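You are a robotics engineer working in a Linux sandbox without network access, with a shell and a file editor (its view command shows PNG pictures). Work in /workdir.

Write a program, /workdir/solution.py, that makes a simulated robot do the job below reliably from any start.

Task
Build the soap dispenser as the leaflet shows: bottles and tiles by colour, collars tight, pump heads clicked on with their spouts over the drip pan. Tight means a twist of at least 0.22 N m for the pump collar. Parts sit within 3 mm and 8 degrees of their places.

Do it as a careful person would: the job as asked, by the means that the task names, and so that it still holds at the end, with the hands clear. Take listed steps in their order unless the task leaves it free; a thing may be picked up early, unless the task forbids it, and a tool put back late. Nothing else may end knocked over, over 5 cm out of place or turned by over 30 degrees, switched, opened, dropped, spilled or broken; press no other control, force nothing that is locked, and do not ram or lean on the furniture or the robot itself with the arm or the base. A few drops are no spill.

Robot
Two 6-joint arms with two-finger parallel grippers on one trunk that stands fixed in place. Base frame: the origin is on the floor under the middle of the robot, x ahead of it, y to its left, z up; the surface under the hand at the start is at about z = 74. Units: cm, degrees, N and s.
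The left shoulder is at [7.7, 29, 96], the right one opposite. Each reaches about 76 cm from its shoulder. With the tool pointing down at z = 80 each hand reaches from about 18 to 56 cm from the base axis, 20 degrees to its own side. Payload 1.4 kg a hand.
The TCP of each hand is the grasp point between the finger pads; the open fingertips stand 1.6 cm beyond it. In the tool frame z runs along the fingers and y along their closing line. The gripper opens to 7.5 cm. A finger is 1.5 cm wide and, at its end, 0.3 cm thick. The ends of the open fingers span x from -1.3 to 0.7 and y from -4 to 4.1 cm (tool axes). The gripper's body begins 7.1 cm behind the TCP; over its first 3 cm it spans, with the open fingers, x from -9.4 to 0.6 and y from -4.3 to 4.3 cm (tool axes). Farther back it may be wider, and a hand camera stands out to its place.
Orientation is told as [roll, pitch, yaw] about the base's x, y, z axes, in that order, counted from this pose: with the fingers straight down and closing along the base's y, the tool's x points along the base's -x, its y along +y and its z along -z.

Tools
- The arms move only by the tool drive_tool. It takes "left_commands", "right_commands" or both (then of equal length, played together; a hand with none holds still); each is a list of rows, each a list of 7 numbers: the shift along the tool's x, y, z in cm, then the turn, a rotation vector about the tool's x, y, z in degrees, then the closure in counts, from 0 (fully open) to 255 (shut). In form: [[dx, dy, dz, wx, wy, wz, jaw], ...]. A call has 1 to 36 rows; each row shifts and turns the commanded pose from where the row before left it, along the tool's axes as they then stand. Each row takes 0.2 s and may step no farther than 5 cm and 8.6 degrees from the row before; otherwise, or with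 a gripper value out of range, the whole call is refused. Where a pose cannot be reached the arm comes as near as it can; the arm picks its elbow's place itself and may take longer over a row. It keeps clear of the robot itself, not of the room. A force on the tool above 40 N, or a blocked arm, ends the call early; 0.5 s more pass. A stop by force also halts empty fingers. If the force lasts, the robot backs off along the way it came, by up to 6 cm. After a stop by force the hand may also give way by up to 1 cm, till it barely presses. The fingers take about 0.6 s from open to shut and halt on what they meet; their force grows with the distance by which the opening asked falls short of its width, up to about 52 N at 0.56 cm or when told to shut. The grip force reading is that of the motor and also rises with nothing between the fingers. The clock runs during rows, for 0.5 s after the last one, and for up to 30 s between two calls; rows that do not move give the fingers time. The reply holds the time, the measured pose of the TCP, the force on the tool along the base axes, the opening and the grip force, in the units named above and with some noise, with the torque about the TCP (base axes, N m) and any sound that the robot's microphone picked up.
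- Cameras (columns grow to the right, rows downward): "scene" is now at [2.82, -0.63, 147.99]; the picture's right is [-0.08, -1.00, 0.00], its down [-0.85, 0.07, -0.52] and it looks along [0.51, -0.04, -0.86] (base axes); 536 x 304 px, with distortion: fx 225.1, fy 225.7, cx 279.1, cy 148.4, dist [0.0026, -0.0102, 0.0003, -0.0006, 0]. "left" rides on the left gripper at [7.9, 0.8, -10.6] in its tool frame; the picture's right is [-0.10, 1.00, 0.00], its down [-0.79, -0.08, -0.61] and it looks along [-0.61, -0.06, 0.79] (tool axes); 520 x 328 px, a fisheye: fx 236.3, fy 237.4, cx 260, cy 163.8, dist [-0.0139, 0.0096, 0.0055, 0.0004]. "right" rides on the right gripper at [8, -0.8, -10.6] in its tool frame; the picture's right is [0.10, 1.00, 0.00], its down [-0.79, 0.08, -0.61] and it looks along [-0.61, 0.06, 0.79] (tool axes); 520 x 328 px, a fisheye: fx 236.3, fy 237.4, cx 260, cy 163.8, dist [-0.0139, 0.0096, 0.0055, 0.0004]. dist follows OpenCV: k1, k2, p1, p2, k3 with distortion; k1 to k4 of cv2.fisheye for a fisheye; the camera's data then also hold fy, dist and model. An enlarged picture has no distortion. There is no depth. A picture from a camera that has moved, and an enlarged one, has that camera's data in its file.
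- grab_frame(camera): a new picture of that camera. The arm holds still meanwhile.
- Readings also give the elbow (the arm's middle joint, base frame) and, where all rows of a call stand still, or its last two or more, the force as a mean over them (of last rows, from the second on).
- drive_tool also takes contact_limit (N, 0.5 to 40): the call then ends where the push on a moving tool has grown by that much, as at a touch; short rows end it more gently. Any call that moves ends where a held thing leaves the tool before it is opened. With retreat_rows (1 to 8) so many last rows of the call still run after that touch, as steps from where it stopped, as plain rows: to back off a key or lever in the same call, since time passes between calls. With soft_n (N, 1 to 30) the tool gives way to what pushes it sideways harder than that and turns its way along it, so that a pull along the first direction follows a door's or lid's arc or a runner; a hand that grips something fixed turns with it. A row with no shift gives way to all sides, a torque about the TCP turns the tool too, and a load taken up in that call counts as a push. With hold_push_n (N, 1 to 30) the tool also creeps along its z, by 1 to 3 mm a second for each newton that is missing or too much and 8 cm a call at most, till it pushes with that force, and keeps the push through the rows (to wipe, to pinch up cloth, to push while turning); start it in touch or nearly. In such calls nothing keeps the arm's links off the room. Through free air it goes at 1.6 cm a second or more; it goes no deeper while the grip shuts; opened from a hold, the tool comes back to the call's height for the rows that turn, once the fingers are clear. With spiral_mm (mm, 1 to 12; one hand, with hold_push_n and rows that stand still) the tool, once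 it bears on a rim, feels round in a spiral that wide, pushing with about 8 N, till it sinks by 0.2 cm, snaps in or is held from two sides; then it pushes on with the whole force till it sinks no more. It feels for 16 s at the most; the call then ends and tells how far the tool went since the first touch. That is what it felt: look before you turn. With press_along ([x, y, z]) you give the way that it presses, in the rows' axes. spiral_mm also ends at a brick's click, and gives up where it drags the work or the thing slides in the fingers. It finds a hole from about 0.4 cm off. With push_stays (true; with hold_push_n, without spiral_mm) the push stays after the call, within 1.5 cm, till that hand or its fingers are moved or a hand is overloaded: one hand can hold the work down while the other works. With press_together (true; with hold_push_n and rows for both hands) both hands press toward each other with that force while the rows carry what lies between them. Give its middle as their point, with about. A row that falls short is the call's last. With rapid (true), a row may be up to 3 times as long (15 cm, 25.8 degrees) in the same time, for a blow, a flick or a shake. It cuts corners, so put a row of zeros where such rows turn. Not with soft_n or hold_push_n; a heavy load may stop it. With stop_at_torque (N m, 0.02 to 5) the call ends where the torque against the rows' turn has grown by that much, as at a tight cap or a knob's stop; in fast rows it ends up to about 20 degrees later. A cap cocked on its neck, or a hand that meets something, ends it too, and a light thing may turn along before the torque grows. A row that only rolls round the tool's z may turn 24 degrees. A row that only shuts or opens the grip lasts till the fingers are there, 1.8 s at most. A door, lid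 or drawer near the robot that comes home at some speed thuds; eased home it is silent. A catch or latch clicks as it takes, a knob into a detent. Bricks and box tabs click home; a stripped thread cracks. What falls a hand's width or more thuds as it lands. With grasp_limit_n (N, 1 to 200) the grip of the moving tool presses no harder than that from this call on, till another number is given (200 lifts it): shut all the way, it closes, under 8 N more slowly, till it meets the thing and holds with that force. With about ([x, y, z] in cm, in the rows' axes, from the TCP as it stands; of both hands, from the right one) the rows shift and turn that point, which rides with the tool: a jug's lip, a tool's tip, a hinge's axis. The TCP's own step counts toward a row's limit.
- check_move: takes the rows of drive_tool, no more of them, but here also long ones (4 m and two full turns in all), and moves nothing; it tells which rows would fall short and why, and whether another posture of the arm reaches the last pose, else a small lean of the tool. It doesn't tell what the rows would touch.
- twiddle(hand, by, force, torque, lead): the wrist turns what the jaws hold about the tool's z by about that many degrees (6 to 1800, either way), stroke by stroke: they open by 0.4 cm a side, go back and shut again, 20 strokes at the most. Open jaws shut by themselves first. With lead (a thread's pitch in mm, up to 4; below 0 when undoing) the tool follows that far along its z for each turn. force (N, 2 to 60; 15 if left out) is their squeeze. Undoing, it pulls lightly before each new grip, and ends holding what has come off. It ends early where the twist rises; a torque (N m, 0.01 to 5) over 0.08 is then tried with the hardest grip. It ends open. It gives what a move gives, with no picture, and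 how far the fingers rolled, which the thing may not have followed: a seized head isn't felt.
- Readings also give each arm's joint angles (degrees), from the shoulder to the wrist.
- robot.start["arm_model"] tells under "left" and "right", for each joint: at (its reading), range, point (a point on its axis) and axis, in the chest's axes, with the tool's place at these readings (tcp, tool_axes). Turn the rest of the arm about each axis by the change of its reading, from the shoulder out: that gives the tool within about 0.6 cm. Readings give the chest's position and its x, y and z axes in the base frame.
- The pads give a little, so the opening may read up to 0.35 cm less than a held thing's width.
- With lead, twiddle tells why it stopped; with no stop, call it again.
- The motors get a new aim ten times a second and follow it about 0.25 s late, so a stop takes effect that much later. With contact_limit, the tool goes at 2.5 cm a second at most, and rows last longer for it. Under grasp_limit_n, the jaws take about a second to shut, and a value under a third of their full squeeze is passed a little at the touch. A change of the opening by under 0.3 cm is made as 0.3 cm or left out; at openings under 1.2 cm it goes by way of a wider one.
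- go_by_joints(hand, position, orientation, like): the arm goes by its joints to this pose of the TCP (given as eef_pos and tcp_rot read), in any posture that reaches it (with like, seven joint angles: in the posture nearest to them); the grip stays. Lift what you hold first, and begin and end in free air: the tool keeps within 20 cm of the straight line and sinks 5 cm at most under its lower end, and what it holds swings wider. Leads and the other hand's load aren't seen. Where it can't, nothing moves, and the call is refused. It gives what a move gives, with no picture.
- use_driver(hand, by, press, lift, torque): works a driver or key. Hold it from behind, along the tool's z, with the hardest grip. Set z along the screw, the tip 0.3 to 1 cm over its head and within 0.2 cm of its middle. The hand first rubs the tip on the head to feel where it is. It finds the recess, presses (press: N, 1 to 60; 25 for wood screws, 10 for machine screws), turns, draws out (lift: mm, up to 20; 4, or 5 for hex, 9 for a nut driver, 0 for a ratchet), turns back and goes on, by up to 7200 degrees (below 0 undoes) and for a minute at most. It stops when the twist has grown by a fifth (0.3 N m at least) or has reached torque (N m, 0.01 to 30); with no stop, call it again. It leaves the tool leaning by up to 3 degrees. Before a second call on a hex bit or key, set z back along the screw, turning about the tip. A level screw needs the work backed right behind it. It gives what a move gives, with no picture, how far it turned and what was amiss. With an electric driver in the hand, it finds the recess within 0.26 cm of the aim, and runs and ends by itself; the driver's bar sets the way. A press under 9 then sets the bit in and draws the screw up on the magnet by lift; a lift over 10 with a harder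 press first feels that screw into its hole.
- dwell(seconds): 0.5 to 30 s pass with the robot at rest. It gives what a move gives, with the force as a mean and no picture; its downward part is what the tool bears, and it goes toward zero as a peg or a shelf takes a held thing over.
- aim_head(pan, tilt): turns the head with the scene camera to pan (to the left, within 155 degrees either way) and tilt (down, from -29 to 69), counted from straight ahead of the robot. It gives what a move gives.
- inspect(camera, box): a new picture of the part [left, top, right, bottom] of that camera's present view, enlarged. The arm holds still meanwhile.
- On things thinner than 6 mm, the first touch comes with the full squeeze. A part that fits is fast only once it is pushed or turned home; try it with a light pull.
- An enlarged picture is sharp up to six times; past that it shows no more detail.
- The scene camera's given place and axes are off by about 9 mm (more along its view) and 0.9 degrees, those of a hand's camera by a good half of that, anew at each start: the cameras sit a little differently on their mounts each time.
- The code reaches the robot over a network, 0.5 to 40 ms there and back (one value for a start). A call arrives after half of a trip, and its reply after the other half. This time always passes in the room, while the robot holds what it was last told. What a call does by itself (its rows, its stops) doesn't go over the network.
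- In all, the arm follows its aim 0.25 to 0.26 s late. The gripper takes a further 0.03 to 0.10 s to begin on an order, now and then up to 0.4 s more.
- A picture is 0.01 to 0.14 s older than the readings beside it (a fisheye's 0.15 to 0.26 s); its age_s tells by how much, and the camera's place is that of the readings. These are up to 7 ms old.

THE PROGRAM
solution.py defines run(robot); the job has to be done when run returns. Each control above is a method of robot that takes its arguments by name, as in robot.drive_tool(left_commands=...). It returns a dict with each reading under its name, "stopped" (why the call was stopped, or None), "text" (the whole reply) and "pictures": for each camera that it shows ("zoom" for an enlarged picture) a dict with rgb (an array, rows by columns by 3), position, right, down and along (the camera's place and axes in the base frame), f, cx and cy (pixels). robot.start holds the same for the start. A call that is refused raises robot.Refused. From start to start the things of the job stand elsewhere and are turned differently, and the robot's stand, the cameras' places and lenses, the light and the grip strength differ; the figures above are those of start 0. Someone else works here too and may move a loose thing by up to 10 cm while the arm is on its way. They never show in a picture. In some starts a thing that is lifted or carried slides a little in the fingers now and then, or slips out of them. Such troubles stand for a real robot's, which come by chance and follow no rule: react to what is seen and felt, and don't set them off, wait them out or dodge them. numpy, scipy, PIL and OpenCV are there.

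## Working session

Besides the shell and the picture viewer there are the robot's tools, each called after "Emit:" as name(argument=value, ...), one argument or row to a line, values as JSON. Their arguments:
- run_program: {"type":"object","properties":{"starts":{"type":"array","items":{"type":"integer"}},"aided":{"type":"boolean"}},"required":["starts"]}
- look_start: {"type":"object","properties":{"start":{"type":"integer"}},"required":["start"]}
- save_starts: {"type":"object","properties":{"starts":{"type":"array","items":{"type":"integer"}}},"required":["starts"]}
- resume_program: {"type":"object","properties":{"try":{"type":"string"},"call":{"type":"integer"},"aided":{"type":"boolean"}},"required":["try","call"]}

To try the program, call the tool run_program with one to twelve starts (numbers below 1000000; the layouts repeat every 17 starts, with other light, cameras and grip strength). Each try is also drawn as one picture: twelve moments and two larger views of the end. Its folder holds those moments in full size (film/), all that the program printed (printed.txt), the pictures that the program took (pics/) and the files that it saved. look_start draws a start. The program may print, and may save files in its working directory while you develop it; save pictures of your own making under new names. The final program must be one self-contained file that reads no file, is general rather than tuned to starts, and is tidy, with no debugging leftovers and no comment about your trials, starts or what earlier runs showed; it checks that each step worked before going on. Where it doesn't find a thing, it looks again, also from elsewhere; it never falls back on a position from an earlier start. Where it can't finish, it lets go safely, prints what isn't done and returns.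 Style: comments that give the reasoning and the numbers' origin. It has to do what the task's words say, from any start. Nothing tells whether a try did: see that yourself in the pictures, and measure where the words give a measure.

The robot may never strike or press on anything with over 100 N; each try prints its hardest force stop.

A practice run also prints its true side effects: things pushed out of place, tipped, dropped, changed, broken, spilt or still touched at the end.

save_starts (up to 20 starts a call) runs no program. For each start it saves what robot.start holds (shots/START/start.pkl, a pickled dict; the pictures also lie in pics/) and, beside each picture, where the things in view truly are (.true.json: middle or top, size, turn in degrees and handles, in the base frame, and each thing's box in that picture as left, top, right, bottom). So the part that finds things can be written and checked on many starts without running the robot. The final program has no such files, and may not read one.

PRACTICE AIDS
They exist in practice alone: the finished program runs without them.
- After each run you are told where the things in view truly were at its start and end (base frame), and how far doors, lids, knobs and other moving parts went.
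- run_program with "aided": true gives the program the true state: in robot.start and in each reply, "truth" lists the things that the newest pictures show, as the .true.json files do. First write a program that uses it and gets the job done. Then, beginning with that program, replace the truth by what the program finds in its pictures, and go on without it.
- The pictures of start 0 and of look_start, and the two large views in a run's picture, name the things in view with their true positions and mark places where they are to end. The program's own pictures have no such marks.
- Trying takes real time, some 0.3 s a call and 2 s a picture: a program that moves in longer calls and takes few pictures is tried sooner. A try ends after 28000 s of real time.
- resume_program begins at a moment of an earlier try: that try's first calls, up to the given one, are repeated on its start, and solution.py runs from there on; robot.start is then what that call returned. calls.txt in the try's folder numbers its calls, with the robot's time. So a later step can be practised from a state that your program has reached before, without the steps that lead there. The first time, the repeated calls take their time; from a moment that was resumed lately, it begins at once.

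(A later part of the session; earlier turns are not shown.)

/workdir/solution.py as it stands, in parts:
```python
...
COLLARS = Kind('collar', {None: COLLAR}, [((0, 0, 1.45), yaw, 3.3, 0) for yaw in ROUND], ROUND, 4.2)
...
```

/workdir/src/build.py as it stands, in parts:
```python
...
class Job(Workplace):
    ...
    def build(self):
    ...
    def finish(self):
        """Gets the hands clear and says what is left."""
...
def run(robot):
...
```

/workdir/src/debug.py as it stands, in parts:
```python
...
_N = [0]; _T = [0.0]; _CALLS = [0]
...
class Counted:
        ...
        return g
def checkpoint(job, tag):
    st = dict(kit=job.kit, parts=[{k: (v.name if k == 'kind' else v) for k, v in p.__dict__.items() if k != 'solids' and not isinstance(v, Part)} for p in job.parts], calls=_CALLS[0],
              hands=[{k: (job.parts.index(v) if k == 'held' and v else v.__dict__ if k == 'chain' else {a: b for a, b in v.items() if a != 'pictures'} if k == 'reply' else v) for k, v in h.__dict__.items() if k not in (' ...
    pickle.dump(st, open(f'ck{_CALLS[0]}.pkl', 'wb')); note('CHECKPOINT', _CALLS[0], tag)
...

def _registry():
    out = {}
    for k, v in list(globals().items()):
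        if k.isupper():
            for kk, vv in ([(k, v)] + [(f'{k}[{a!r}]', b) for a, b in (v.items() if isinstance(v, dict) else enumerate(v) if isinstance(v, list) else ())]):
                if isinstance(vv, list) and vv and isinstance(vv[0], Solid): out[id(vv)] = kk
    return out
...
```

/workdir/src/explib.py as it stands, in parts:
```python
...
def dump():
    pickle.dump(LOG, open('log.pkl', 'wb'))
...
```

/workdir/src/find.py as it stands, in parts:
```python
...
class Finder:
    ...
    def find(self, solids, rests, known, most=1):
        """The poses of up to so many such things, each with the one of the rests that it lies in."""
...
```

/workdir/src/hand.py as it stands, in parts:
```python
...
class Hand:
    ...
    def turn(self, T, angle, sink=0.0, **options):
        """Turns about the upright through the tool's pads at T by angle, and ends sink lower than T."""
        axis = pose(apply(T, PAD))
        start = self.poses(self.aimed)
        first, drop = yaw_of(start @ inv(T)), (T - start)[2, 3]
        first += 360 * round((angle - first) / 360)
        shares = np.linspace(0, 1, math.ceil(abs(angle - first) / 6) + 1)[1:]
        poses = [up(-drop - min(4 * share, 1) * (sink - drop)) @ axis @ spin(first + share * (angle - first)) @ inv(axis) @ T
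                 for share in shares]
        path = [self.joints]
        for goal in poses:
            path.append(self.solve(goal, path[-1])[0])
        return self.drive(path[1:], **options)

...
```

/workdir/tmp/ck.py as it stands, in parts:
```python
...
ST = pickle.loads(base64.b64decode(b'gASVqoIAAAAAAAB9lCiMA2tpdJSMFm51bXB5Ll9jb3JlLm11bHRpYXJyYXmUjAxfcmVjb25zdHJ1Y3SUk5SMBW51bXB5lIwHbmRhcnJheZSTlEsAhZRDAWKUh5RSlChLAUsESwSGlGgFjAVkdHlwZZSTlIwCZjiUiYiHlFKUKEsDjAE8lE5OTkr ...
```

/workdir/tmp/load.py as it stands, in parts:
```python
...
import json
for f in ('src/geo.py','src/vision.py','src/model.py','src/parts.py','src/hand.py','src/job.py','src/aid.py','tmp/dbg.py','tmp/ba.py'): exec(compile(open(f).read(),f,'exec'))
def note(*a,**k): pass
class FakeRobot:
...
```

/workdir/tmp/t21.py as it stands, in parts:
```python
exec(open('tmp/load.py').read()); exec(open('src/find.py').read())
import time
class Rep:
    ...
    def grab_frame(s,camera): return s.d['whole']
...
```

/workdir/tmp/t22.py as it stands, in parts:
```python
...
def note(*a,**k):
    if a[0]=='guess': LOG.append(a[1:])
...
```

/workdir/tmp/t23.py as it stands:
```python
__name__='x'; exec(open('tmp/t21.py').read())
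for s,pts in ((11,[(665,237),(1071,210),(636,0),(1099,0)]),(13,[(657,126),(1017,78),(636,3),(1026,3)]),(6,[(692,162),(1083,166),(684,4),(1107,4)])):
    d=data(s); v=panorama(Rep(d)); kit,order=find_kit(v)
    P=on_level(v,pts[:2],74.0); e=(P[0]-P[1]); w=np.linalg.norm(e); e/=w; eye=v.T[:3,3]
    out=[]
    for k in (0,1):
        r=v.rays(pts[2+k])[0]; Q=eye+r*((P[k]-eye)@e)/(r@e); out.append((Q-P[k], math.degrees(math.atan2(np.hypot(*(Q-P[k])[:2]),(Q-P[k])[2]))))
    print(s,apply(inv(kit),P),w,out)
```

```bash
cd /workdir && cat src/build.py
```

```text
# ----------------------------------------------------------------------------
# The job
# ----------------------------------------------------------------------------

# Heights over the top of a bottle's neck, as felt and seen: the collar's underside where its thread
# begins and when it is home, and the underside of a head that has clicked on.
COLLAR_LOOSE, COLLAR_HOME, HEAD_HOME = -0.8, -1.5, 2.05
THREAD_PITCH = 0.25
# The task asks for 0.22 N m. The joints' friction blurs the reading by about 0.1, and the pads
# slip on the collar at 0.6 and more, without harm to the thread.
TIGHT = 0.38


class Seat:
    """The place of a part in the finished dispenser."""

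    def __init__(self, kind, colour, T):
        self.kind, self.colour, self.T = kind, colour, T
        self.name = f'{colour} {kind.name}' if colour else kind.name
        self.part, self.done = None, False

    def suits(self, part):
        return part.kind is self.kind and part.colour in (None, self.colour) and not part.built


class Job(Workplace):
    def __init__(self, robot):
        super().__init__(robot)
        self.seats = []

    def prepare(self):
        self.find_kit()
        neck = BASE_TOP + BOTTLE_TOP
        for kind, x, z in ((TILES, SLOT_X, BASE_TOP), (PANS, PAN_X, BASE_TOP), (BOTTLES, 0, BASE_TOP),
                           (YOKES, 0, BASE_TOP + SHOULDER), (INSERTS, 0, neck), (COLLARS, 0, neck + COLLAR_LOOSE),
                           (HEADS, 0, neck + HEAD_HOME)):  # the leaflet's order
            for colour, y in [(None, 0)] if kind in (PANS, YOKES) else zip(self.order, SOCKET_Y):
                self.seats.append(Seat(kind, colour, self.kit @ pose((x, y, z))))
        for hand in self.hands[::-1]:
            self.take_bearings(hand)
        # What is tall has to be known before the hands go down between the things.
        self.search_by_hand(lambda: all(p.T is not None for p in self.parts if p.kind in (BOTTLES, INSERTS)))

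    def build(self):
        for kind in dict.fromkeys(seat.kind for seat in self.seats):
            # A bottle that lies or leans comes last, when there is room round it.
            for seat in sorted((s for s in self.seats if s.kind is kind), key=lambda s: any(
                    s.suits(p) and p.colour and (p.T is None or lean_of(p.T) > 8) for p in self.parts)):
                for attempt in range(8):
                    checkpoint(self, seat.name)  #DBG
                    try:
                        self.fill(seat)
                        break
                    except Trouble as why:
                        print(f'{seat.name}: {why}')
                        note('TROUBLE', seat.name, why)  #DBG
                        self.recover()
                else:
                    return

    def fill(self, seat):
        """Brings a part to the seat and fastens it."""
        for _ in range(5):
            if seat.part is None:
                part, plan = self.choose(seat)
                note('=====', seat.name, plan.hand.name, 'final', plan.final, 'tilts', tilt_of(part.T @ plan.grasp), tilt_of(plan.goal @ plan.grasp), 'cost', plan.cost, plan.goal[:3, 3])  #DBG
                self.pick(part, plan)
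                self.put(plan)
                if plan.final:
                    seat.part, part.built = part, True
        if seat.part is None:
            raise Trouble('it was set down again and again on its way')
        if seat.kind is COLLARS:
            self.tighten(seat)
        seat.done = True

    def choose(self, seat):
        """The part for the seat that is easiest to bring there, and the plan for it."""
        parts = [p for p in self.parts if seat.suits(p)]
        if all(p.T is None for p in parts) or any(p.T is None and p.last is not None for p in parts):
            self.search(lambda: any(p.T is not None for p in parts))
        parts = [p for p in parts if p.T is not None]
        if not parts:
            raise Trouble('it is nowhere to be seen')
        best = None
        for count in (0, 30, 90):
            for part in parts:
                if part.kind is INSERTS:  # it cannot stand, but it can wait in another bottle
                    stops = [(s.T, INSERTS.entry) for s in self.seats if count and s.kind is INSERTS and s is not seat
                             and not any(p.T is not None and apart(p.T, s.T)[0] < 1 for p in self.parts if p.kind is INSERTS)]
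                else:
                    stops = []
                plan = self.plan(part, seat.T, part.kind.entry, stops + self.free_places(part, count))
                if plan and (best is None or plan.cost < best[1].cost):
                    best = part, plan
            if best and (count or best[1].cost < 18):
                return best
        raise Trouble('no hand can take it there')

    def recover(self):
        """Empties the hands and gets them clear, so that a step can begin anew."""
        for hand in self.hands:
            part = hand.held
            try:
                if part and hand.width > 0.45 * hand.gripped:
                    self.put(self.way_back, tries=1)
            except Trouble as why:
                print(f'{part.name}: {why}')
            if hand.held:
                part.last, part.T, part.fallen = hand.pose @ hand.hold, None, True
                hand.held = None
            if hand.jaw > counts(hand.width):
                hand.set_jaws(hand.width + 1)
            try:
                hand.lift(max(0.0, min(4, TABLE_TOP + 22 - hand.pose[2, 3])))
            except Trouble:
                pass

    # -- taking and placing

    def pick(self, part, plan):
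        hand = plan.hand
        self.use(hand)
        hand.jaw = counts(plan.width + 1.6)
        self.travel(hand, up(4) @ part.T @ plan.grasp)
        loose = (0.3, 2, 2) if part.fallen or part.kind is INSERTS else leeway(self.kit, part.solids, part.T)
        spreads = [0.5, 0.5, *loose, 4], [1.2, 1.2, *loose, 12]
        for n in range(4):
            if not self.measure(hand, part, *spreads):
                part.last, part.T = part.T, None
                raise Trouble(f'the {part.name} is not where it was')
            miss = apply(hand.pose, PAD) - apply(part.T @ plan.grasp, PAD)
            note('pick miss', miss, apart(hand.pose, part.T @ plan.grasp)[1])  #DBG
            if np.linalg.norm(miss) < 0.15 + 0.05 * n and apart(hand.pose, part.T @ plan.grasp)[1] < 1.5 + n:
                break
            # The fingers only go down round the part from right above it.
            hand.approach(up(3 * (np.linalg.norm(miss[:2]) > 1)) @ part.T @ plan.grasp)
            spreads = [0.12, 0.12, *np.add(loose, (0.08, 0, 0)) / (1.5, 3, 3), 1.5], [0.5, 0.5, *loose, 5]
        else:
            raise Trouble(f'the hand does not settle at the {part.name}')
        hold = inv(hand.pose) @ part.T
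        hold[1, 3] -= apply(hold, apply(plan.grasp, PAD))[1]  # the fingers centre what they take
        hand.set_jaws(0, grasp_limit_n=part.kind.squeeze)
        if not plan.width - 0.45 < hand.width < plan.width + 0.3:
            raise Trouble(f'the fingers shut to {hand.width} cm on the {part.name}')
        self.way_back = Plan(hand, plan.grasp, plan.width, part.T, part.draw - 0.5, False, 0)
        hand.held, hand.hold, hand.grip, hand.gripped = part, hold, hold, hand.width
        if not hand.lift(part.draw + 2):
            raise Trouble(f'the {part.name} does not come free')

    def check_hold(self, hand, learn=True, margin=0.2):
        """Looks at the held part and what is round it; gives the part's pose in the room.

        One view fixes a small part's turn less well than its pose before the grip did, so that
        pose counts unless the part fits better by margin after a slide between the pads."""
        part = hand.held
        views = self.survey(hand, apply(hand.pose @ hand.hold, part.middle), part.size, learn)
        T = views[0].T @ inv(hand.mount)
        firm, slid = (self.fit(hand, part, views, T @ hand.grip, T @ pose(PAD), spread(s))
                      for s in ([0.07, 0.04, 0.07, 0.4, 0.6, 0.4], [0.5, 0.06, 0.6, 1, 8, 1]))
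        if slid.support > 0.55 and slid.score > firm.score + margin:
            note('SLID', slid.delta)  #DBG
            hand.grip = hand.hold = inv(T) @ slid.motion @ T @ hand.grip
        elif firm.support > 0.5:
            hand.hold = inv(T) @ firm.motion @ T @ hand.grip
        part.T = T @ hand.hold
        return part.T

    def align(self, hand, goal, within, margin):
        """Brings the held part to goal by sight; gives what it misses by."""
        for n in range(5):
            hand.approach(goal @ inv(hand.hold))
            miss = offset(self.check_hold(hand, margin=margin), goal)
            note('align', miss)  #DBG
            reach = np.linalg.norm(miss[:2]) + 0.5 * abs(np.radians(miss[5])) * hand.held.keyed
            if reach < within + 0.015 * n and np.abs(miss[3:5]).max() < 1 + 0.2 * n:
                break
        return miss

    def put(self, plan, tries=4):
        """Sets the held part into its place, lets go and sees that it sits."""
        hand, goal = plan.hand, plan.goal
        part = hand.held
        self.travel(hand, up(plan.entry + 2) @ goal @ inv(hand.hold))
        self.check_hold(hand)
        for attempt in range(tries):
            miss = self.align(hand, up(plan.entry + 0.4) @ goal, 0.06 if plan.entry > 0.3 else 0.3, (0.2, 0.04)[attempt % 2])
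            told(self, hand, goal)  #DBG
            depth = plan.entry + 0.4 + miss[2]
            if part.kind is HEADS and plan.final:
                if self.click(hand, goal, depth):
                    break
            elif self.lower(hand, goal, depth):
                break
            note('BLOCKED', attempt)  #DBG
            told(self, hand, goal)  #DBG
            if attempt + 1 == tries and not plan.final:
                break
            hand.lift(plan.entry + 1 - offset(hand.pose @ hand.hold, goal)[2])
        else:
            raise Trouble('it does not go in')
        self.release(hand, plan.width)
        part.T = goal
        found = self.measure(hand, part, [0.1, 0.1, 0.15, 1, 1, 1.5], [0.5, 0.5, 0.7, 6, 6, 8])
        miss = offset(part.T, goal)
        note('RESULT', part.name, found, miss)  #DBG
        told(self, hand, goal)  #DBG
        if not found:
            part.last, part.T, part.fallen = goal, None, True
            raise Trouble('it is not to be seen where it was put')
        if plan.final:
            # The task allows 3 mm and 8 degrees; a part that has gone home is well within that.
            if np.linalg.norm(miss[:2]) > 0.3 or miss[2] > 0.25 or np.linalg.norm(miss[3:5]) > 4 or abs(miss[5]) > 5 and part.kind.turns is not ROUND:
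                raise Trouble('it does not sit right')
            part.T = goal

    def lower(self, hand, goal, depth):
        """Lowers the held part by depth and a little more; tells whether it got there."""
        # The arm gives by 1 cm for about 14 N, and friction makes a few N of its own.
        hand.lift(-depth - 0.25, 0.4, still=3, **(dict(contact_limit=12) if depth > 1.5 else {}))
        felt = offset(hand.pose @ hand.hold, goal)
        seen = offset(self.check_hold(hand, learn=False), goal)
        note('felt', felt, 'seen', seen)  #DBG
        return (felt[2] + seen[2]) / 2 < 0.22 and np.linalg.norm(seen[3:5]) < 5

    def click(self, hand, goal, depth):
        """Presses the held head onto its stem until it snaps; tells whether it did."""
        snapped, before = False, hand.force[2]
        for step in (depth + 0.5, *[0.3] * 9):
            hand.lift(-step, 0.3, still=2)
            snapped = snapped or any(word in str(hand.reply.get('heard', '')) for word in ('snap', 'click'))
            push, height = hand.force[2] - before, offset(hand.pose @ hand.hold, goal)[2]
            note('click', push, height, snapped)  #DBG
            # It takes 25 N at the most. On top of its stem, it stays a centimetre too high.
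            if snapped or push > 30 or push > 20 and height > 0.75:
                break
        # The arm is eased again: pulling would lift the bottle, and pushing would make it jump.
        hand.lift(max(0.0, (hand.pose - hand.poses(hand.aimed))[2, 3] - 0.2), 0.4)
        return snapped or push > 30 and height < 0.15

    def release(self, hand, width):
        hand.held = None
        hand.set_jaws(width + 0.8)
        hand.lift(4)

    # -- the collars

    def strokes(self, seat):
        """The hand, its pose on the collar and the yaws from there through which it can best turn it."""
        best, yaws = None, np.arange(-130, 131, 10)
        for hand, tilt in itertools.product(self.hands, (0, 10, 20, 28, 35, 42, 48, 54)):
            grip = seat.T[:3, 3] + (0, 0, 1.45 + COLLAR_HOME - COLLAR_LOOSE)
            poses = np.array([tool(grip, yaw, tilt) @ pose(-PAD) for yaw in yaws])
            costs = self.rate(hand, poses, 4.3, 4, self.bodies(seat.part))
            for first, steps in itertools.product(range(len(yaws)), range(3, 13)):
                if first + steps < len(yaws):
                    cost = costs[first:first + steps + 1].max() + 60 / steps + (apart(hand.pose, poses[first])[0] > 15)
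                    if np.isfinite(cost) and (best is None or cost < best[0]):
                        best = cost, hand, poses[first + steps // 2], -10 * (steps // 2), 10 * (steps - steps // 2)
        if best is None:
            raise Trouble('no hand can turn it')
        note('STROKES', best[0], best[1].name, tilt_of(best[2]), yaw_of(best[2] @ pose(R=DOWN)), best[3:])  #DBG
        return best[1:]

    def tighten(self, seat):
        """Screws the collar down clockwise, stroke by stroke, until it is tight."""
        part = seat.part
        hand, T, end, start = self.strokes(seat)
        self.use(hand)
        hand.jaw = counts(4.2)
        self.travel(hand, up(4) @ T)
        part.built = False  # it is not a landmark while it moves
        if not self.measure(hand, part, [0.05, 0.05, 0.3, 1, 1, 0.1]):
            seat.part, part.last, part.T, part.fallen = None, part.T, None, True
            raise Trouble('the collar is not on its bottle')
        # How far it stands above its home; the hand goes down with it.
        above = np.clip(part.T[2, 3] - seat.T[2, 3] + COLLAR_LOOSE - COLLAR_HOME, 0, COLLAR_LOOSE - COLLAR_HOME)
        hand.approach(up(above) @ T)
        for angle in (end, start):  # a look at either end teaches the arm's errors along the stroke
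            hand.turn(T, angle, -above, still=2)
            self.survey(hand, apply(part.T, part.middle), part.size)
        turned, friction, tight = 0, [], False
        while not tight and turned < 2200:
            hand.turn(T, start, -above, still=0)
            hand.set_jaws(0, grasp_limit_n=200 if above < 0.2 else 35)
            if not 2.9 < hand.width < 3.6:
                raise Trouble(f'the fingers shut to {hand.width} cm on the collar')
            # 2.5 mm of lead press the thread together with 3 or 4 N, and keep the bottle down.
            whole = hand.turn(T, end, 0.25 - above, still=2, stop_at_torque=0.15)
            angle = yaw_of(hand.pose @ inv(T))
            turned += start - angle
            above = max(0.0, above - THREAD_PITCH * (start - angle) / 360)
            if whole:
                friction.append(hand.torque[2])
            elif angle - end > 22:
                tight = self.pull_tight(hand, T, angle, np.median(friction or [0.05]))
            note('stroke', turned, above, whole, hand.torque, tight)  #DBG
            hand.set_jaws(4.2)
        hand.lift(4)
        part.T = up(COLLAR_HOME - COLLAR_LOOSE) @ seat.T
        home = part.T
        found = self.measure(hand, part, [0.05, 0.05, 0.3, 1, 1, 0.1])
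        note('RESULT collar', found, offset(part.T, home), turned)  #DBG
        told(self, hand, home)  #DBG
        if not tight or found and offset(part.T, home)[2] > 0.3:
            raise Trouble('the collar does not come tight')
        part.T, part.built = home, True

    def pull_tight(self, hand, T, angle, friction):
        """Turns on in small steps, each of which adds about 0.1 N m once the collar is home."""
        hand.set_jaws(0, grasp_limit_n=200)
        sink, most = (T - hand.poses(hand.aimed))[2, 3] + 0.1, 0
        for _ in range(8):
            angle -= 2.5
            hand.turn(T, angle, sink, still=3)
            most = max(most, hand.torque[2] - friction)
            if most > TIGHT:
                break
        hand.turn(T, angle + 2.5, sink, still=2)  # unwinds the arm, so that it does not spring when the fingers open
        return most > TIGHT - 0.06

    def finish(self):
        """Gets the hands clear and says what is left."""
        try:
            self.park(*self.hands)
        except Trouble as why:
            print(why)
        left = [seat.name for seat in self.seats if not seat.done]
        print('The dispenser is built.' if self.seats and not left else 'Not done: ' + (', '.join(left) or 'everything'))


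def run(robot):
    robot = Counted(robot)  #DBG
    job = Job(robot)
    try:
        job.prepare()
        job.build()
    except Trouble as why:
        print(why)
    job.finish()
```

```bash
cd /workdir && cat > mk.sh <<'EOF'
#!/bin/sh
cd /workdir; cat src/geo.py src/vision.py src/model.py src/parts.py src/find.py src/hand.py src/job.py src/build.py src/debug.py "$@" > solution.py
EOF
python3 - <<'EOF'
s=open('src/debug.py').read()
a=s.index('def checkpoint'); b=s.index('def _registry')
new='''import io, types
def _named():
    out = {}
    for k, v in list(globals().items()):
        if isinstance(v, type) and v.__module__ == Job.__module__ or isinstance(v, Kind): out[id(v)] = k
        if isinstance(v, Kind):
            for i, r in enumerate(v.rests + v.tumbles): out[id(r.stand)] = f'({k}.rests + {k}.tumbles)[{i}].stand'
    out.update(_REG)
    return out
def checkpoint(job, tag):
    names = _named()
    class P(pickle.Pickler):
        def persistent_id(s, o):
            return 'robot' if o is job.robot else 'None' if isinstance(o, Fit) else names.get(id(o))
    for h in job.hands: h.reply = {k: v for k, v in h.reply.items() if k != 'pictures'}
    P(open(f'ck{_CALLS[0]}.pkl', 'wb')).dump((job, _CALLS[0], _N[0])); note('CHECKPOINT', _CALLS[0], tag, 'cpu', time.process_time())
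def restore(robot, data):
    class U(pickle.Unpickler):
        def persistent_load(s, k): return robot if k == 'robot' else eval(k)
    job, _CALLS[0], _N[0] = U(io.BytesIO(data)).load()
    return job
def told(job, hand, goal):
    if 'truth' in job.robot.start:
        r = job.robot.grab_frame(camera=hand.name)
        near = sorted(r.get('truth', []), key=lambda t: np.linalg.norm(np.array(t['centre']) - goal[:3, 3]))
        word = hand.held.kind.name if hand.held else ''
        note('TRUTH', [(t['name'], t['centre'], t['yaw'], t['tilt']) for t in near if word.split(' ')[-1] in t['name']][:2])

'''
s=s[:a]+new+s[b:]
s=s.replace("    out = {}\n    for k, v in list(globals().items()):\n        if k.isupper():","    out = {}\n    for k, v in list(globals().items()):\n        if k.isupper() and k[0] != '_':")
open('src/debug.py','w').write(s)
h=open('src/hand.py').read()
h=h.replace("shares = np.linspace(0, 1, math.ceil(abs(angle - first) / 6) + 1)[1:]","shares = np.linspace(0, 1, int(abs(angle - first) / 7) + 2)[1:]")
open('src/hand.py','w').write(h)
l=open('tmp/load.py').read()
l=l.replace("'src/parts.py','src/hand.py','src/job.py','src/aid.py',","'src/parts.py','src/find.py','src/hand.py','src/job.py','src/build.py','src/debug.py',")
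open('tmp/load.py','w').write(l)
EOF
mv src/aid.py src/explib.py tmp/
cat > ck.sh <<'EOF'
#!/bin/sh
# ck.sh run n : writes tmp/ck.py with the checkpoint embedded
python3 -c "
import base64;print('import base64\nST = base64.b64decode(%r)' % base64.b64encode(open('/workdir/runs/$1/ck$2.pkl','rb').read()))
print('''def run(robot):
    robot = Counted(robot)
    job = restore(robot, ST)
    try:
        job.build()
    except Trouble as why:
        print(why)
    job.finish()''')" > /workdir/tmp/ck.py
/workdir/mk.sh /workdir/tmp/ck.py
EOF
cat tmp/t21.py tmp/t22.py; cat tmp/sy.sh tmp/s2.sh
```

```text
exec(open('tmp/load.py').read()); exec(open('src/find.py').read())
import time
class Rep:
    def __init__(s,d): s.d=d; s.k=0
    def grab_frame(s,camera): return s.d['whole']
    def inspect(s,camera,box):
        i,j=divmod(s.k,2); s.k+=1; return s.d['head'][j*3+i]
def truth_of(d):
    tr={}
    for r in d['head']+[d['whole']]+[h[3] for h in d['hand']]:
        for t in r['truth']: tr[(t['name'],round(t['centre'][0]),round(t['centre'][1]))]=t
    return list(tr.values())
def data(s): return pickle.load(open(glob.glob(f'runs/01[56]_start{s}/data.pkl')[0],'rb'))
if __name__=='__main__':
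  for s in map(int,sys.argv[1:]):
    d=data(s); t=time.time(); v=panorama(Rep(d)); T0=v.T
    r=find_kit(v); Y=[t for t in truth_of(d) if 'yoke' in t['name']][0]['centre']
    print(s, r and (r[0][:3,3]-(Y[0]+14.5,Y[1],74.9), yaw_of(r[0]), r[1]), untwist(inv(T0)@v.T), round(time.time()-t,1), len(truth_of(d)))
    cv2.imwrite(f'tmp/pano{s}.jpg',v.rgb[...,::-1])
__name__='x'; exec(open('tmp/t21.py').read())
LOG=[]
def note(*a,**k):
    if a[0]=='guess': LOG.append(a[1:])
I=np.eye(4)
for s in map(int,sys.argv[2:]):
    d=data(s); v=panorama(Rep(d)); kit,order=find_kit(v); tr=truth_of(d); Y=[t for t in tr if 'yoke' in t['name']][0]['centre']
    C=pose((Y[0]+14.5,Y[1],74.9))@inv(kit)
    known=kit_bodies(kit,order)+[(PLATE,I)]; t0=time.time(); F=Finder(v,kit)
    jobs=[('leaflet',LEAFLET,[Rest(60)],1),('rack',RACK,[Rest(180)],1)]+[(c+' refill',BOTTLE[c],BOTTLES.rests,1) for c in COLOURS]+[('yoke',YOKE,YOKES.rests,1),('pan',PAN,PANS.rests,1)]+[(c+' name',TILE[c],TILES.rests,1) for c in COLOURS]+[('head',HEAD,HEADS.rests,3),('collar',COLLAR,COLLARS.rests,3)]
    im=v.rgb.copy()
    for name,solids,rests,n in jobs:
        LOG.clear(); t=time.time(); R=[T for T,_ in F.find(solids,rests,known,n)]; out=[]
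        for T in R:
            p=apply(C@T,(0,0,5.3) if 'refill' in name else (-2.1,0,0) if name=='head' else (0,0,0)); c=[np.array(x['centre']) for x in tr if name in x['name']] or [np.array([Y[0]+17.5,Y[1]-26,0])]
            e=min((p-x for x in c),key=np.linalg.norm); out.append((e[:2].round(1).tolist(),round(lean_of(T))))
            for u in outline(v,[(solids,T)],known,True)['uv']: cv2.circle(im,tuple(np.rint(u).astype(int)),1,(0,255,255),-1)
        known+=[(solids,T) for T in R]
        bad=len(R)!=n or sum(np.abs(e).max()>0.75 for e,_ in out)>(name in('head','leaflet')) or sys.argv[1] in('all',name)
        if bad: print(name,'' if len(R)==n else 'MISSING',out,round(time.time()-t,1),' '.join(f'{g[0]:.2f}/{g[4]:.2f}/{g[5]:.2f}' for g in LOG[:5]))
    print('=====',s,round(time.time()-t0))
    cv2.imwrite(f'tmp/pano{s}.jpg',im[...,::-1])
#!/bin/sh
# sy.sh run from to : say.txt without moves
grep -v "   >" /workdir/runs/$1/say.txt | grep -v travel | cut -c1-${4:-165} | sed -n "$2,$3p"
#!/bin/sh
# s2.sh run : compact log
grep -vE " fit | locate |travel|CHECKP" /workdir/runs/$1/say.txt | sed "s/('stops so far', '[^']*')//; s/'name': //g; s/'centre': //g; s/'foot_top_z'/z/g; s/pump //g; s/ \+/ /g" | awk '/TRUTH/{gsub(/\{.black[^}]*\},? ?/,""); print; next} {print}' | cut -c1-${2:-260}
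```

```bash
cd /workdir && sed -i 's/for s in self.seats if s.kind is kind), key/for s in self.seats if s.kind is kind and not s.done), key/' src/build.py && sed -i "s/exec(open('tmp\/load.py').read()); exec(open('src\/find.py').read())/exec(open('tmp\/load.py').read())/" tmp/t21.py && ./mk.sh && python3 -c "
import solution" && (python3 tmp/t22.py x 6 1 0 > tmp/o1.txt 2>&1 & python3 tmp/t22.py x 14 11 12 > tmp/o2.txt 2>&1; wait; cat tmp/o1.txt tmp/o2.txt)
```

```text
===== 6 55
===== 1 58
===== 0 60
===== 14 60
head MISSING [([0.0, -0.0], 0), ([26.2, -9.1], 2)] 5.0 0.81/0.90/0.77 0.77/0.90/0.77 0.57/0.00/0.00 0.57/0.85/0.50 0.56/0.50/0.37
===== 11 56
head MISSING [([0.0, -0.0], 0), ([0.0, -0.1], 0)] 4.6 0.90/0.90/0.64 0.88/0.87/0.71 0.67/0.87/0.71 0.63/0.90/0.64 0.61/0.40/0.22
===== 12 53
```

Emit:
run_program(
  starts=[0,2],
  aided=true,
)

```text
start 0: the program crashed; ended at 6 s after 10 calls; force stops 0; side effects: none; picture: runs/017_start0/film.png
truly, at the start (base frame, cm): green refill bottle middle [65.4, 21.3, 79.3], turned -139.0 degrees; green name tile middle [42.5, 12.4, 76.4], turned -90.0 degrees; pump insert middle [55.5, -25.5, 82.1], turned -90.0 degrees; pink refill bottle middle [57.0, 15.5, 80.2], turned 159.0 degrees; pink name tile middle [42.5, 28.0, 76.4], turned -90.0 degrees; pump insert middle [55.5, -31.0, 82.1], turned -90.0 degrees; orange refill bottle middle [58.1, 29.2, 80.2], turned -87.0 degrees; orange name tile middle [42.5, 20.2, 76.4], turned -90.0 degrees; pump insert middle [55.5, -36.5, 82.1], turned -90.0 degrees; black yoke middle [38.0, -5.0, 76.2], turned -90.0 degrees; steel drip pan middle [38.3, 25.4, 75.6], turned 85.0 degrees; pump collar middle [52.1, -19.9, 75.9], turned -164.0 degrees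; pump head middle [30.3, -21.2, 75.8], turned -78.0 degrees; pump collar middle [47.7, -29.3, 75.9], turned 66.0 degrees; pump head middle [33.4, -30.4, 75.8], turned -62.0 degrees; pump collar middle [43.6, -42.9, 75.9], turned -175.0 degrees
truly, at the end (base frame, cm): green refill bottle middle [65.4, 21.3, 79.3], turned -139.0 degrees; green name tile middle [42.5, 12.4, 76.4], turned -90.0 degrees; pump insert middle [55.5, -25.5, 82.1], turned -90.0 degrees; pink refill bottle middle [57.0, 15.5, 80.2], turned 159.0 degrees; pink name tile middle [42.5, 28.0, 76.4], turned -90.0 degrees; pump insert middle [55.5, -31.0, 82.1], turned -90.0 degrees; orange refill bottle middle [58.1, 29.2, 80.2], turned -87.0 degrees; orange name tile middle [42.5, 20.2, 76.4], turned -90.0 degrees; pump insert middle [55.5, -36.5, 82.1], turned -90.0 degrees; black yoke middle [38.0, -5.0, 76.2], turned -90.0 degrees; steel drip pan middle [38.3, 25.4, 75.6], turned 85.0 degrees; pump collar middle [52.1, -19.9, 75.9], turned -164.0 degrees; pump head middle [30.3, -21.2, 75.8], turned -78.0 degrees; pump collar middle [47.7, -29.3, 75.9], turned 66.0 degrees; pump head middle [33.4, -30.4, 75.8], turned -62.0 degrees; pump collar middle [43.6, -42.9, 75.9], turned -175.0 degrees
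Traceback (most recent call last):
  File "solution.py", line 1751, in run
    job.prepare()
    ~~~~~~~~~~~^^
  File "solution.py", line 1447, in prepare
    self.find_kit()
    ~~~~~~~~~~~~~^^
  File "solution.py", line 1379, in find_kit
    found = find_kit(view)
  File "solution.py", line 757, in find_kit
    if place_head(view, kit, order) > 0.55:
       ~~~~~~~~~~^^^^^^^^^^^^^^^^^^
  File "solution.py", line 731, in place_head
    note('place_head', fit.delta, fit.support, fit.count, fit=fit)  #DBG
    ~~~~^^^^^^^^^^^^^^^^^^^^^^^^^^^^^^^^^^^^^^^^^^^^^^^^^^^^^^^^^^
  File "solution.py", line 1764, in note
    im = np.zeros((520, v.rgb.shape[1], 3), np.uint8); im[:v.rgb.shape[0]] = v.rgb
                                                       ~~^^^^^^^^^^^^^^^^^
ValueError: could not broadcast input array from shape (594,1549,3) into shape (520,1549,3)

start 2: the program crashed; ended at 6 s after 10 calls; force stops 0; side effects: none; picture: runs/017_start2/film.png
truly, at the start (base frame, cm): green refill bottle middle [52.0, 28.8, 80.2], turned -80.0 degrees; green name tile middle [37.5, 17.4, 76.4], turned -90.0 degrees; pump insert middle [50.5, -20.5, 82.1], turned -90.0 degrees; pink refill bottle middle [50.1, 16.1, 80.2], turned -141.0 degrees; pink name tile middle [37.5, 33.0, 76.4], turned -90.0 degrees; pump insert middle [50.5, -26.0, 82.1], turned -90.0 degrees; orange refill bottle middle [51.5, 36.3, 80.2], turned 43.0 degrees; orange name tile middle [37.5, 25.2, 76.4], turned -90.0 degrees; pump insert middle [50.5, -31.5, 82.1], turned -90.0 degrees; black yoke middle [33.0, 0.0, 76.2], turned -90.0 degrees; steel drip pan middle [26.6, 19.3, 75.6], turned 98.0 degrees; pump collar middle [45.3, -20.3, 75.9], turned -92.0 degrees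; pump head middle [25.8, -12.3, 75.8], turned -84.0 degrees; pump collar middle [38.8, -29.0, 75.9], turned -101.0 degrees; pump head middle [31.5, -24.2, 75.8], turned -105.0 degrees; pump collar middle [37.4, -36.9, 75.9], turned 75.0 degrees
truly, at the end (base frame, cm): green refill bottle middle [52.0, 28.8, 80.2], turned -80.0 degrees; green name tile middle [37.5, 17.4, 76.4], turned -90.0 degrees; pump insert middle [50.5, -20.5, 82.1], turned -90.0 degrees; pink refill bottle middle [50.1, 16.1, 80.2], turned -141.0 degrees; pink name tile middle [37.5, 33.0, 76.4], turned -90.0 degrees; pump insert middle [50.5, -26.0, 82.1], turned -90.0 degrees; orange refill bottle middle [51.5, 36.3, 80.2], turned 43.0 degrees; orange name tile middle [37.5, 25.2, 76.4], turned -90.0 degrees; pump insert middle [50.5, -31.5, 82.1], turned -90.0 degrees; black yoke middle [33.0, 0.0, 76.2], turned -90.0 degrees; steel drip pan middle [26.6, 19.3, 75.6], turned 98.0 degrees; pump collar middle [45.3, -20.3, 75.9], turned -92.0 degrees; pump head middle [25.8, -12.3, 75.8], turned -84.0 degrees; pump collar middle [38.8, -29.0, 75.9], turned -101.0 degrees; pump head middle [31.5, -24.2, 75.8], turned -105.0 degrees; pump collar middle [37.4, -36.9, 75.9], turned 75.0 degrees
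Traceback (most recent call last):
  File "solution.py", line 1751, in run
    job.prepare()
    ~~~~~~~~~~~^^
  File "solution.py", line 1447, in prepare
    self.find_kit()
    ~~~~~~~~~~~~~^^
  File "solution.py", line 1379, in find_kit
    found = find_kit(view)
  File "solution.py", line 757, in find_kit
    if place_head(view, kit, order) > 0.55:
       ~~~~~~~~~~^^^^^^^^^^^^^^^^^^
  File "solution.py", line 731, in place_head
    note('place_head', fit.delta, fit.support, fit.count, fit=fit)  #DBG
    ~~~~^^^^^^^^^^^^^^^^^^^^^^^^^^^^^^^^^^^^^^^^^^^^^^^^^^^^^^^^^^
  File "solution.py", line 1764, in note
    im = np.zeros((520, v.rgb.shape[1], 3), np.uint8); im[:v.rgb.shape[0]] = v.rgb
                                                       ~~^^^^^^^^^^^^^^^^^
ValueError: could not broadcast input array from shape (594,1548,3) into shape (520,1548,3)
```

```bash
cd /workdir && cat > tmp/t24.py <<'EOF'
__name__='x'; exec(open('tmp/t23.py').read())
job=setup(0)
for p in job.parts:
    if p.kind is COLLARS: print(p.T)
print([t for t in FakeRobot(0).truth if 'collar' in t['name']])
EOF
python3 tmp/t24.py
```

```text
[[  0.28   0.96   0.    52.1 ]
 [ -0.96   0.28   0.   -19.9 ]
 [  0.     0.     1.    74.9 ]
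 [  0.     0.     0.     1.  ]]
[[ -0.91  -0.41   0.    47.7 ]
 [  0.41  -0.91   0.   -29.3 ]
 [  0.     0.     1.    74.9 ]
 [  0.     0.     0.     1.  ]]
[[  0.09   1.     0.    43.6 ]
 [ -1.     0.09   0.   -42.9 ]
 [  0.     0.     1.    74.9 ]
 [  0.     0.     0.     1.  ]]
[{'name': 'pump collar', 'centre': [52.1, -19.9, 75.9], 'size': [3.4, 3.4, 2.0], 'yaw': -164.0, 'tilt': 0, 'foot_top_z': [74.9, 76.9], 'box': [375, 185, 393, 203]}, {'name': 'pump collar', 'centre': [47.7, -29.3, 75.9], 'size': [3.4, 3.4, 2.0], 'yaw': 66.0, 'tilt': 0, 'foot_top_z': [74.9, 76.9]}, {'name': 'pump collar', 'centre': [43.6, -42.9, 75.9], 'size': [3.4, 3.4, 2.0], 'yaw': -175.0, 'tilt': 0, 'foot_top_z': [74.9, 76.9], 'box': [275, 151, 296, 173]}]
```

Emit:
run_program(
  starts=[2],
  aided=true,
)

```text
start 2: the program ran to its end; ended at 1203 s after 824 calls; force stops 0; side effects: none; picture: runs/018_start2/film.png
truly, at the start (base frame, cm): green refill bottle middle [52.0, 28.8, 80.2], turned -80.0 degrees; green name tile middle [37.5, 17.4, 76.4], turned -90.0 degrees; pump insert middle [50.5, -20.5, 82.1], turned -90.0 degrees; pink refill bottle middle [50.1, 16.1, 80.2], turned -141.0 degrees; pink name tile middle [37.5, 33.0, 76.4], turned -90.0 degrees; pump insert middle [50.5, -26.0, 82.1], turned -90.0 degrees; orange refill bottle middle [51.5, 36.3, 80.2], turned 43.0 degrees; orange name tile middle [37.5, 25.2, 76.4], turned -90.0 degrees; pump insert middle [50.5, -31.5, 82.1], turned -90.0 degrees; black yoke middle [33.0, 0.0, 76.2], turned -90.0 degrees; steel drip pan middle [26.6, 19.3, 75.6], turned 98.0 degrees; pump collar middle [45.3, -20.3, 75.9], turned -92.0 degrees; pump head middle [25.8, -12.3, 75.8], turned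 -84.0 degrees; pump collar middle [38.8, -29.0, 75.9], turned -101.0 degrees; pump head middle [31.5, -24.2, 75.8], turned -105.0 degrees; pump collar middle [37.4, -36.9, 75.9], turned 75.0 degrees
truly, at the end (base frame, cm): green refill bottle middle [47.6, 6.6, 81.8], turned 0.0 degrees; green name tile middle [43.7, 6.6, 78.0], turned -90.0 degrees; pump insert middle [47.5, 6.6, 83.7], turned -151.0 degrees; pink refill bottle middle [47.6, 0.0, 81.8], turned 180.0 degrees; pink name tile middle [43.7, 0.0, 78.0], turned -90.0 degrees; pump insert middle [47.6, -6.6, 83.7], turned -62.0 degrees; orange refill bottle middle [47.5, -6.6, 81.8], turned 89.0 degrees; orange name tile middle [43.7, -6.6, 78.0], turned -90.0 degrees; pump insert middle [47.5, -0.1, 83.7], turned -23.0 degrees; black yoke middle [47.5, -0.1, 84.9], turned -90.0 degrees; steel drip pan middle [40.4, 0.0, 77.2], turned 90.0 degrees; pump collar middle [47.5, -6.6, 86.6], turned -104.0 degrees; pump head middle [45.5, 7.0, 90.2], turned -100.0 degrees; pump collar middle [47.6, 0.0, 86.6], turned -96.0 degrees; pump head middle [45.4, -0.1, 90.1], turned -90.0 degrees; pump collar middle [47.6, 6.6, 86.6], turned 56.0 degrees
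green pump head: the pump head is not where it was
green pump head: the pump head is not where it was
orange pump head: the pump head is not where it was
orange pump head: the pump head is not where it was
The dispenser is built.
```

View /workdir/runs/018_start2/film.png

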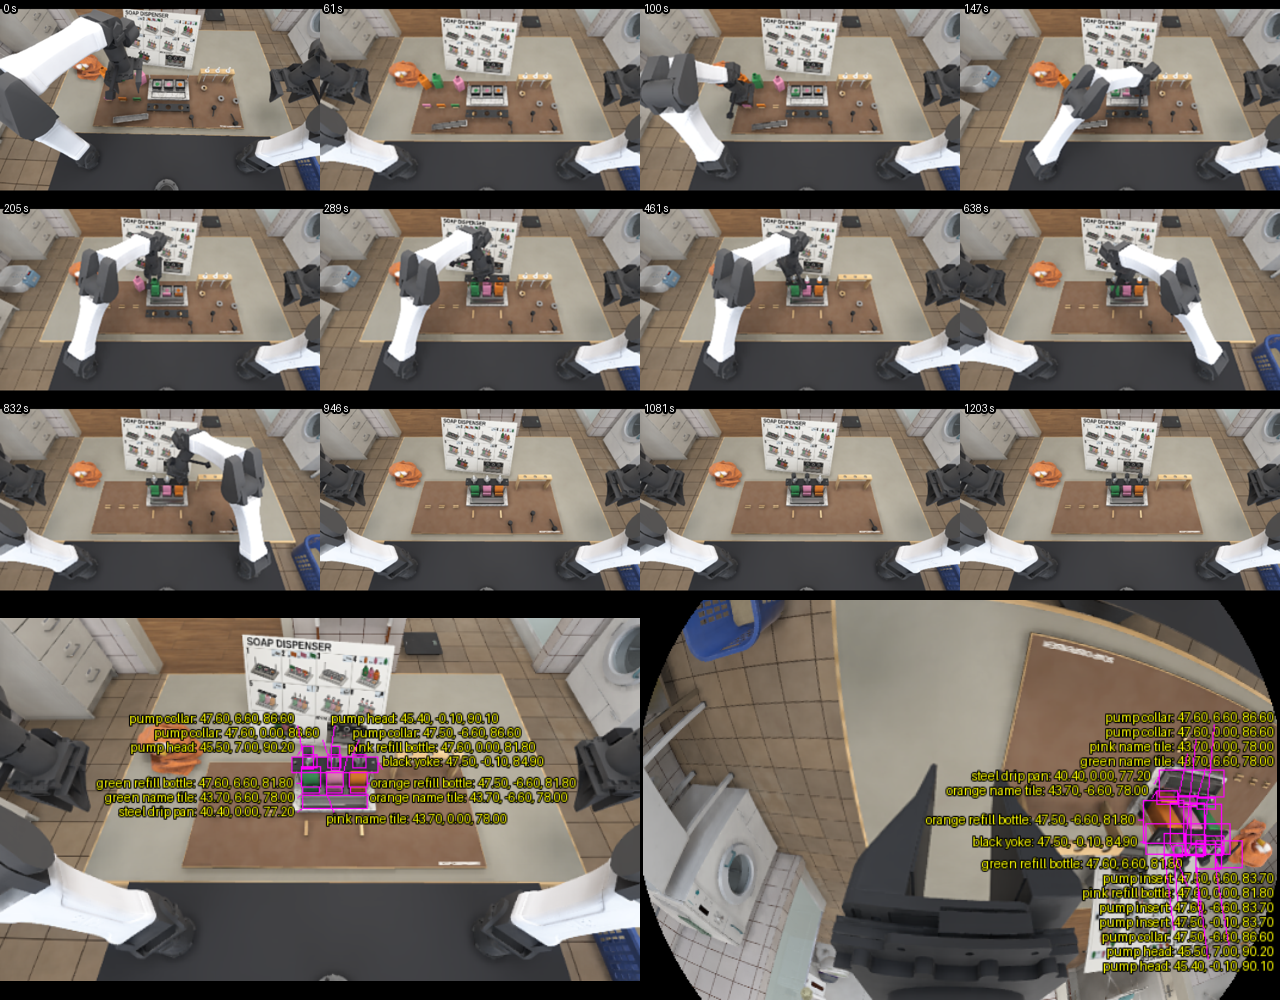

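```bash
cd /workdir && grep -E "CHECKP|=====|RESULT|TROUBLE|BLOCKED|SLID|STROKES" runs/018_start2/say.txt | cut -c1-150
```

```text
72 CHECKPOINT 39 green tile cpu 50.97 
72 ===== green tile left final True tilts 28.02 28.0 cost 5.8 [44.32  6.24 76.45] 
93 RESULT green tile True [-0.04  0.01  0.02 -0.14 -0.11  0.17] 
93 CHECKPOINT 65 pink tile cpu 53.35 
93 ===== pink tile left final True tilts 10.02 10.0 cost 5.18 [44.28 -0.36 76.45] 
122 RESULT pink tile True [ 0.01  0.03  0.07 -0.15 -0.09  0.15] 
122 CHECKPOINT 97 orange tile cpu 56.45 
122 ===== orange tile left final True tilts 28.01 28.0 cost 7.92 [44.24 -6.96 76.45] 
148 RESULT orange tile True [-0.03 -0.01  0.02 -0.05 -0.26  0.07] 
148 CHECKPOINT 126 drip pan cpu 59.18 
148 ===== drip pan left final True tilts 0.01 0.0 cost 7.05 [40.98 -0.34 76.45] 
174 RESULT drip pan True [-0.01  0.05  0.07  0.37  0.04  0.13] 
174 CHECKPOINT 155 green bottle cpu 62.26 
174 ===== green bottle left final True tilts 10.0 10.0 cost 3.52 [48.12  6.22 76.45] 
207 RESULT green bottle True [ 0.09 -0.06 -0.1  -0.41 -0.18  0.56] 
207 CHECKPOINT 190 pink bottle cpu 66.44 
207 ===== pink bottle left final True tilts 20.11 20.0 cost 4.15 [48.08 -0.38 76.45] 
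233 RESULT pink bottle True [-0.01  0.02  0.05 -0.04 -0.26 -0.39] 
233 CHECKPOINT 219 orange bottle cpu 70.18 
233 ===== orange bottle left final True tilts 27.25 28.0 cost 4.91 [48.04 -6.98 76.45] 
268 RESULT orange bottle True [ 0.01  0.02 -0.03  0.14 -0.08 -0.09] 
268 CHECKPOINT 257 yoke cpu 74.81 
268 ===== yoke left final True tilts 20.0 20.0 cost 3.78 [48.08 -0.38 84.45] 
296 RESULT yoke True [ 0.   -0.11 -0.09  0.32  0.05 -0.13] 
296 CHECKPOINT 286 green pump insert cpu 78.51 
296 ===== green pump insert right final True tilts 42.05 42.0 cost 8.07 [48.12  6.22 87.05] 
341 RESULT pump insert True [-0.03  0.09  0.   -0.44 -0.14 -0.  ] 
341 CHECKPOINT 325 pink pump insert cpu 83.02 
341 ===== pink pump insert right final True tilts 35.06 35.0 cost 7.27 [48.08 -0.38 87.05] 
373 RESULT pump insert True [-0.01 -0.03 -0.07  0.23 -0.2  -0.  ] 
373 CHECKPOINT 354 orange pump insert cpu 86.13 
373 ===== orange pump insert right final True tilts 28.11 28.0 cost 6.48 [48.04 -6.98 87.05] 
405 RESULT pump insert True [ 0.05  0.    0.01 -0.08  0.25 -0.02] 
405 CHECKPOINT 383 green collar cpu 89.64 
405 ===== green collar right final True tilts 31.92 35.0 cost 6.08 [48.12  6.22 86.25] 
438 RESULT collar True [-0.06 -0.09  0.11  0.29 -0.18 -0.08] 
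438 STROKES 6.61 left 20.0 -30.0 (-60, 60) 
585 RESULT collar True [-0.04 -0.03  0.01  0.21 -0.93  0.01] 1091.31 
585 CHECKPOINT 475 pink collar cpu 99.43 
585 ===== pink collar right final True tilts 20.0 20.0 cost 5.2 [48.08 -0.38 86.25] 
616 RESULT collar True [-0.05 -0.01  0.14  0.18 -0.38 -0.02] 
616 STROKES 6.36 right 35.0 30.0 (-60, 60) 
756 RESULT collar True [-0.01  0.02 -0.08  0.49  0.11  0.  ] 1091.75 
756 CHECKPOINT 560 orange collar cpu 107.35 
756 ===== orange collar right final True tilts 42.01 42.0 cost 7.2 [48.04 -6.98 86.25] 
781 RESULT collar True [-0.02  0.03  0.02  0.19 -0.63  0.02] 
781 STROKES 5.64 right 20.0 30.0 (-60, 60) 
918 RESULT collar True [-0.06  0.02 -0.01  0.4   0.   -0.  ] 1093.96 
918 CHECKPOINT 644 green pump head cpu 113.95 
918 ===== green pump head left final True tilts 21.04 20.0 cost 7.01 [48.12  6.22 89.1 ] 
936 TROUBLE green pump head the pump head is not where it was 
939 CHECKPOINT 653 green pump head cpu 118.02 
946 ===== green pump head left final True tilts 18.2 20.0 cost 7.23 [48.12  6.22 89.1 ] 
964 TROUBLE green pump head the pump head is not where it was 
967 CHECKPOINT 672 green pump head cpu 125.89 
974 ===== green pump head left final True tilts 20.28 20.0 cost 6.89 [48.12  6.22 89.1 ] 
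1011 RESULT pump head True [ 0.01 -0.04  0.04  0.07 -0.37 -0.42] 
1011 CHECKPOINT 707 pink pump head cpu 135.65 
1011 ===== pink pump head left final True tilts 35.0 35.0 cost 7.27 [48.08 -0.38 89.1 ] 
1042 RESULT pump head True [-0.04 -0.09  0.11 -0.18 -0.59 -0.5 ] 
1042 CHECKPOINT 734 orange pump head cpu 139.6 
1042 ===== orange pump head right final False tilts 15.01 15.0 cost 11.97 [ 37.66 -31.1   74.9 ] 
1075 TROUBLE orange pump head the pump head is not where it was 
1078 CHECKPOINT 743 orange pump head cpu 162.21 
1081 ===== orange pump head right final False tilts 15.01 15.0 cost 11.97 [ 37.66 -31.1   74.9 ] 
1111 TROUBLE orange pump head the pump head is not where it was 
1114 CHECKPOINT 759 orange pump head cpu 187.31 
1117 ===== orange pump head right final False tilts 15.0 15.0 cost 11.97 [ 37.66 -31.1   74.9 ] 
1162 RESULT pump head True [-0.01  0.08  0.07  0.53 -0.01  0.78] 
1162 ===== orange pump head right final True tilts 19.49 20.0 cost 5.02 [48.04 -6.98 89.1 ] 
1198 RESULT pump head True [ 0.05  0.03  0.14 -0.06 -1.1  -0.27] 
```

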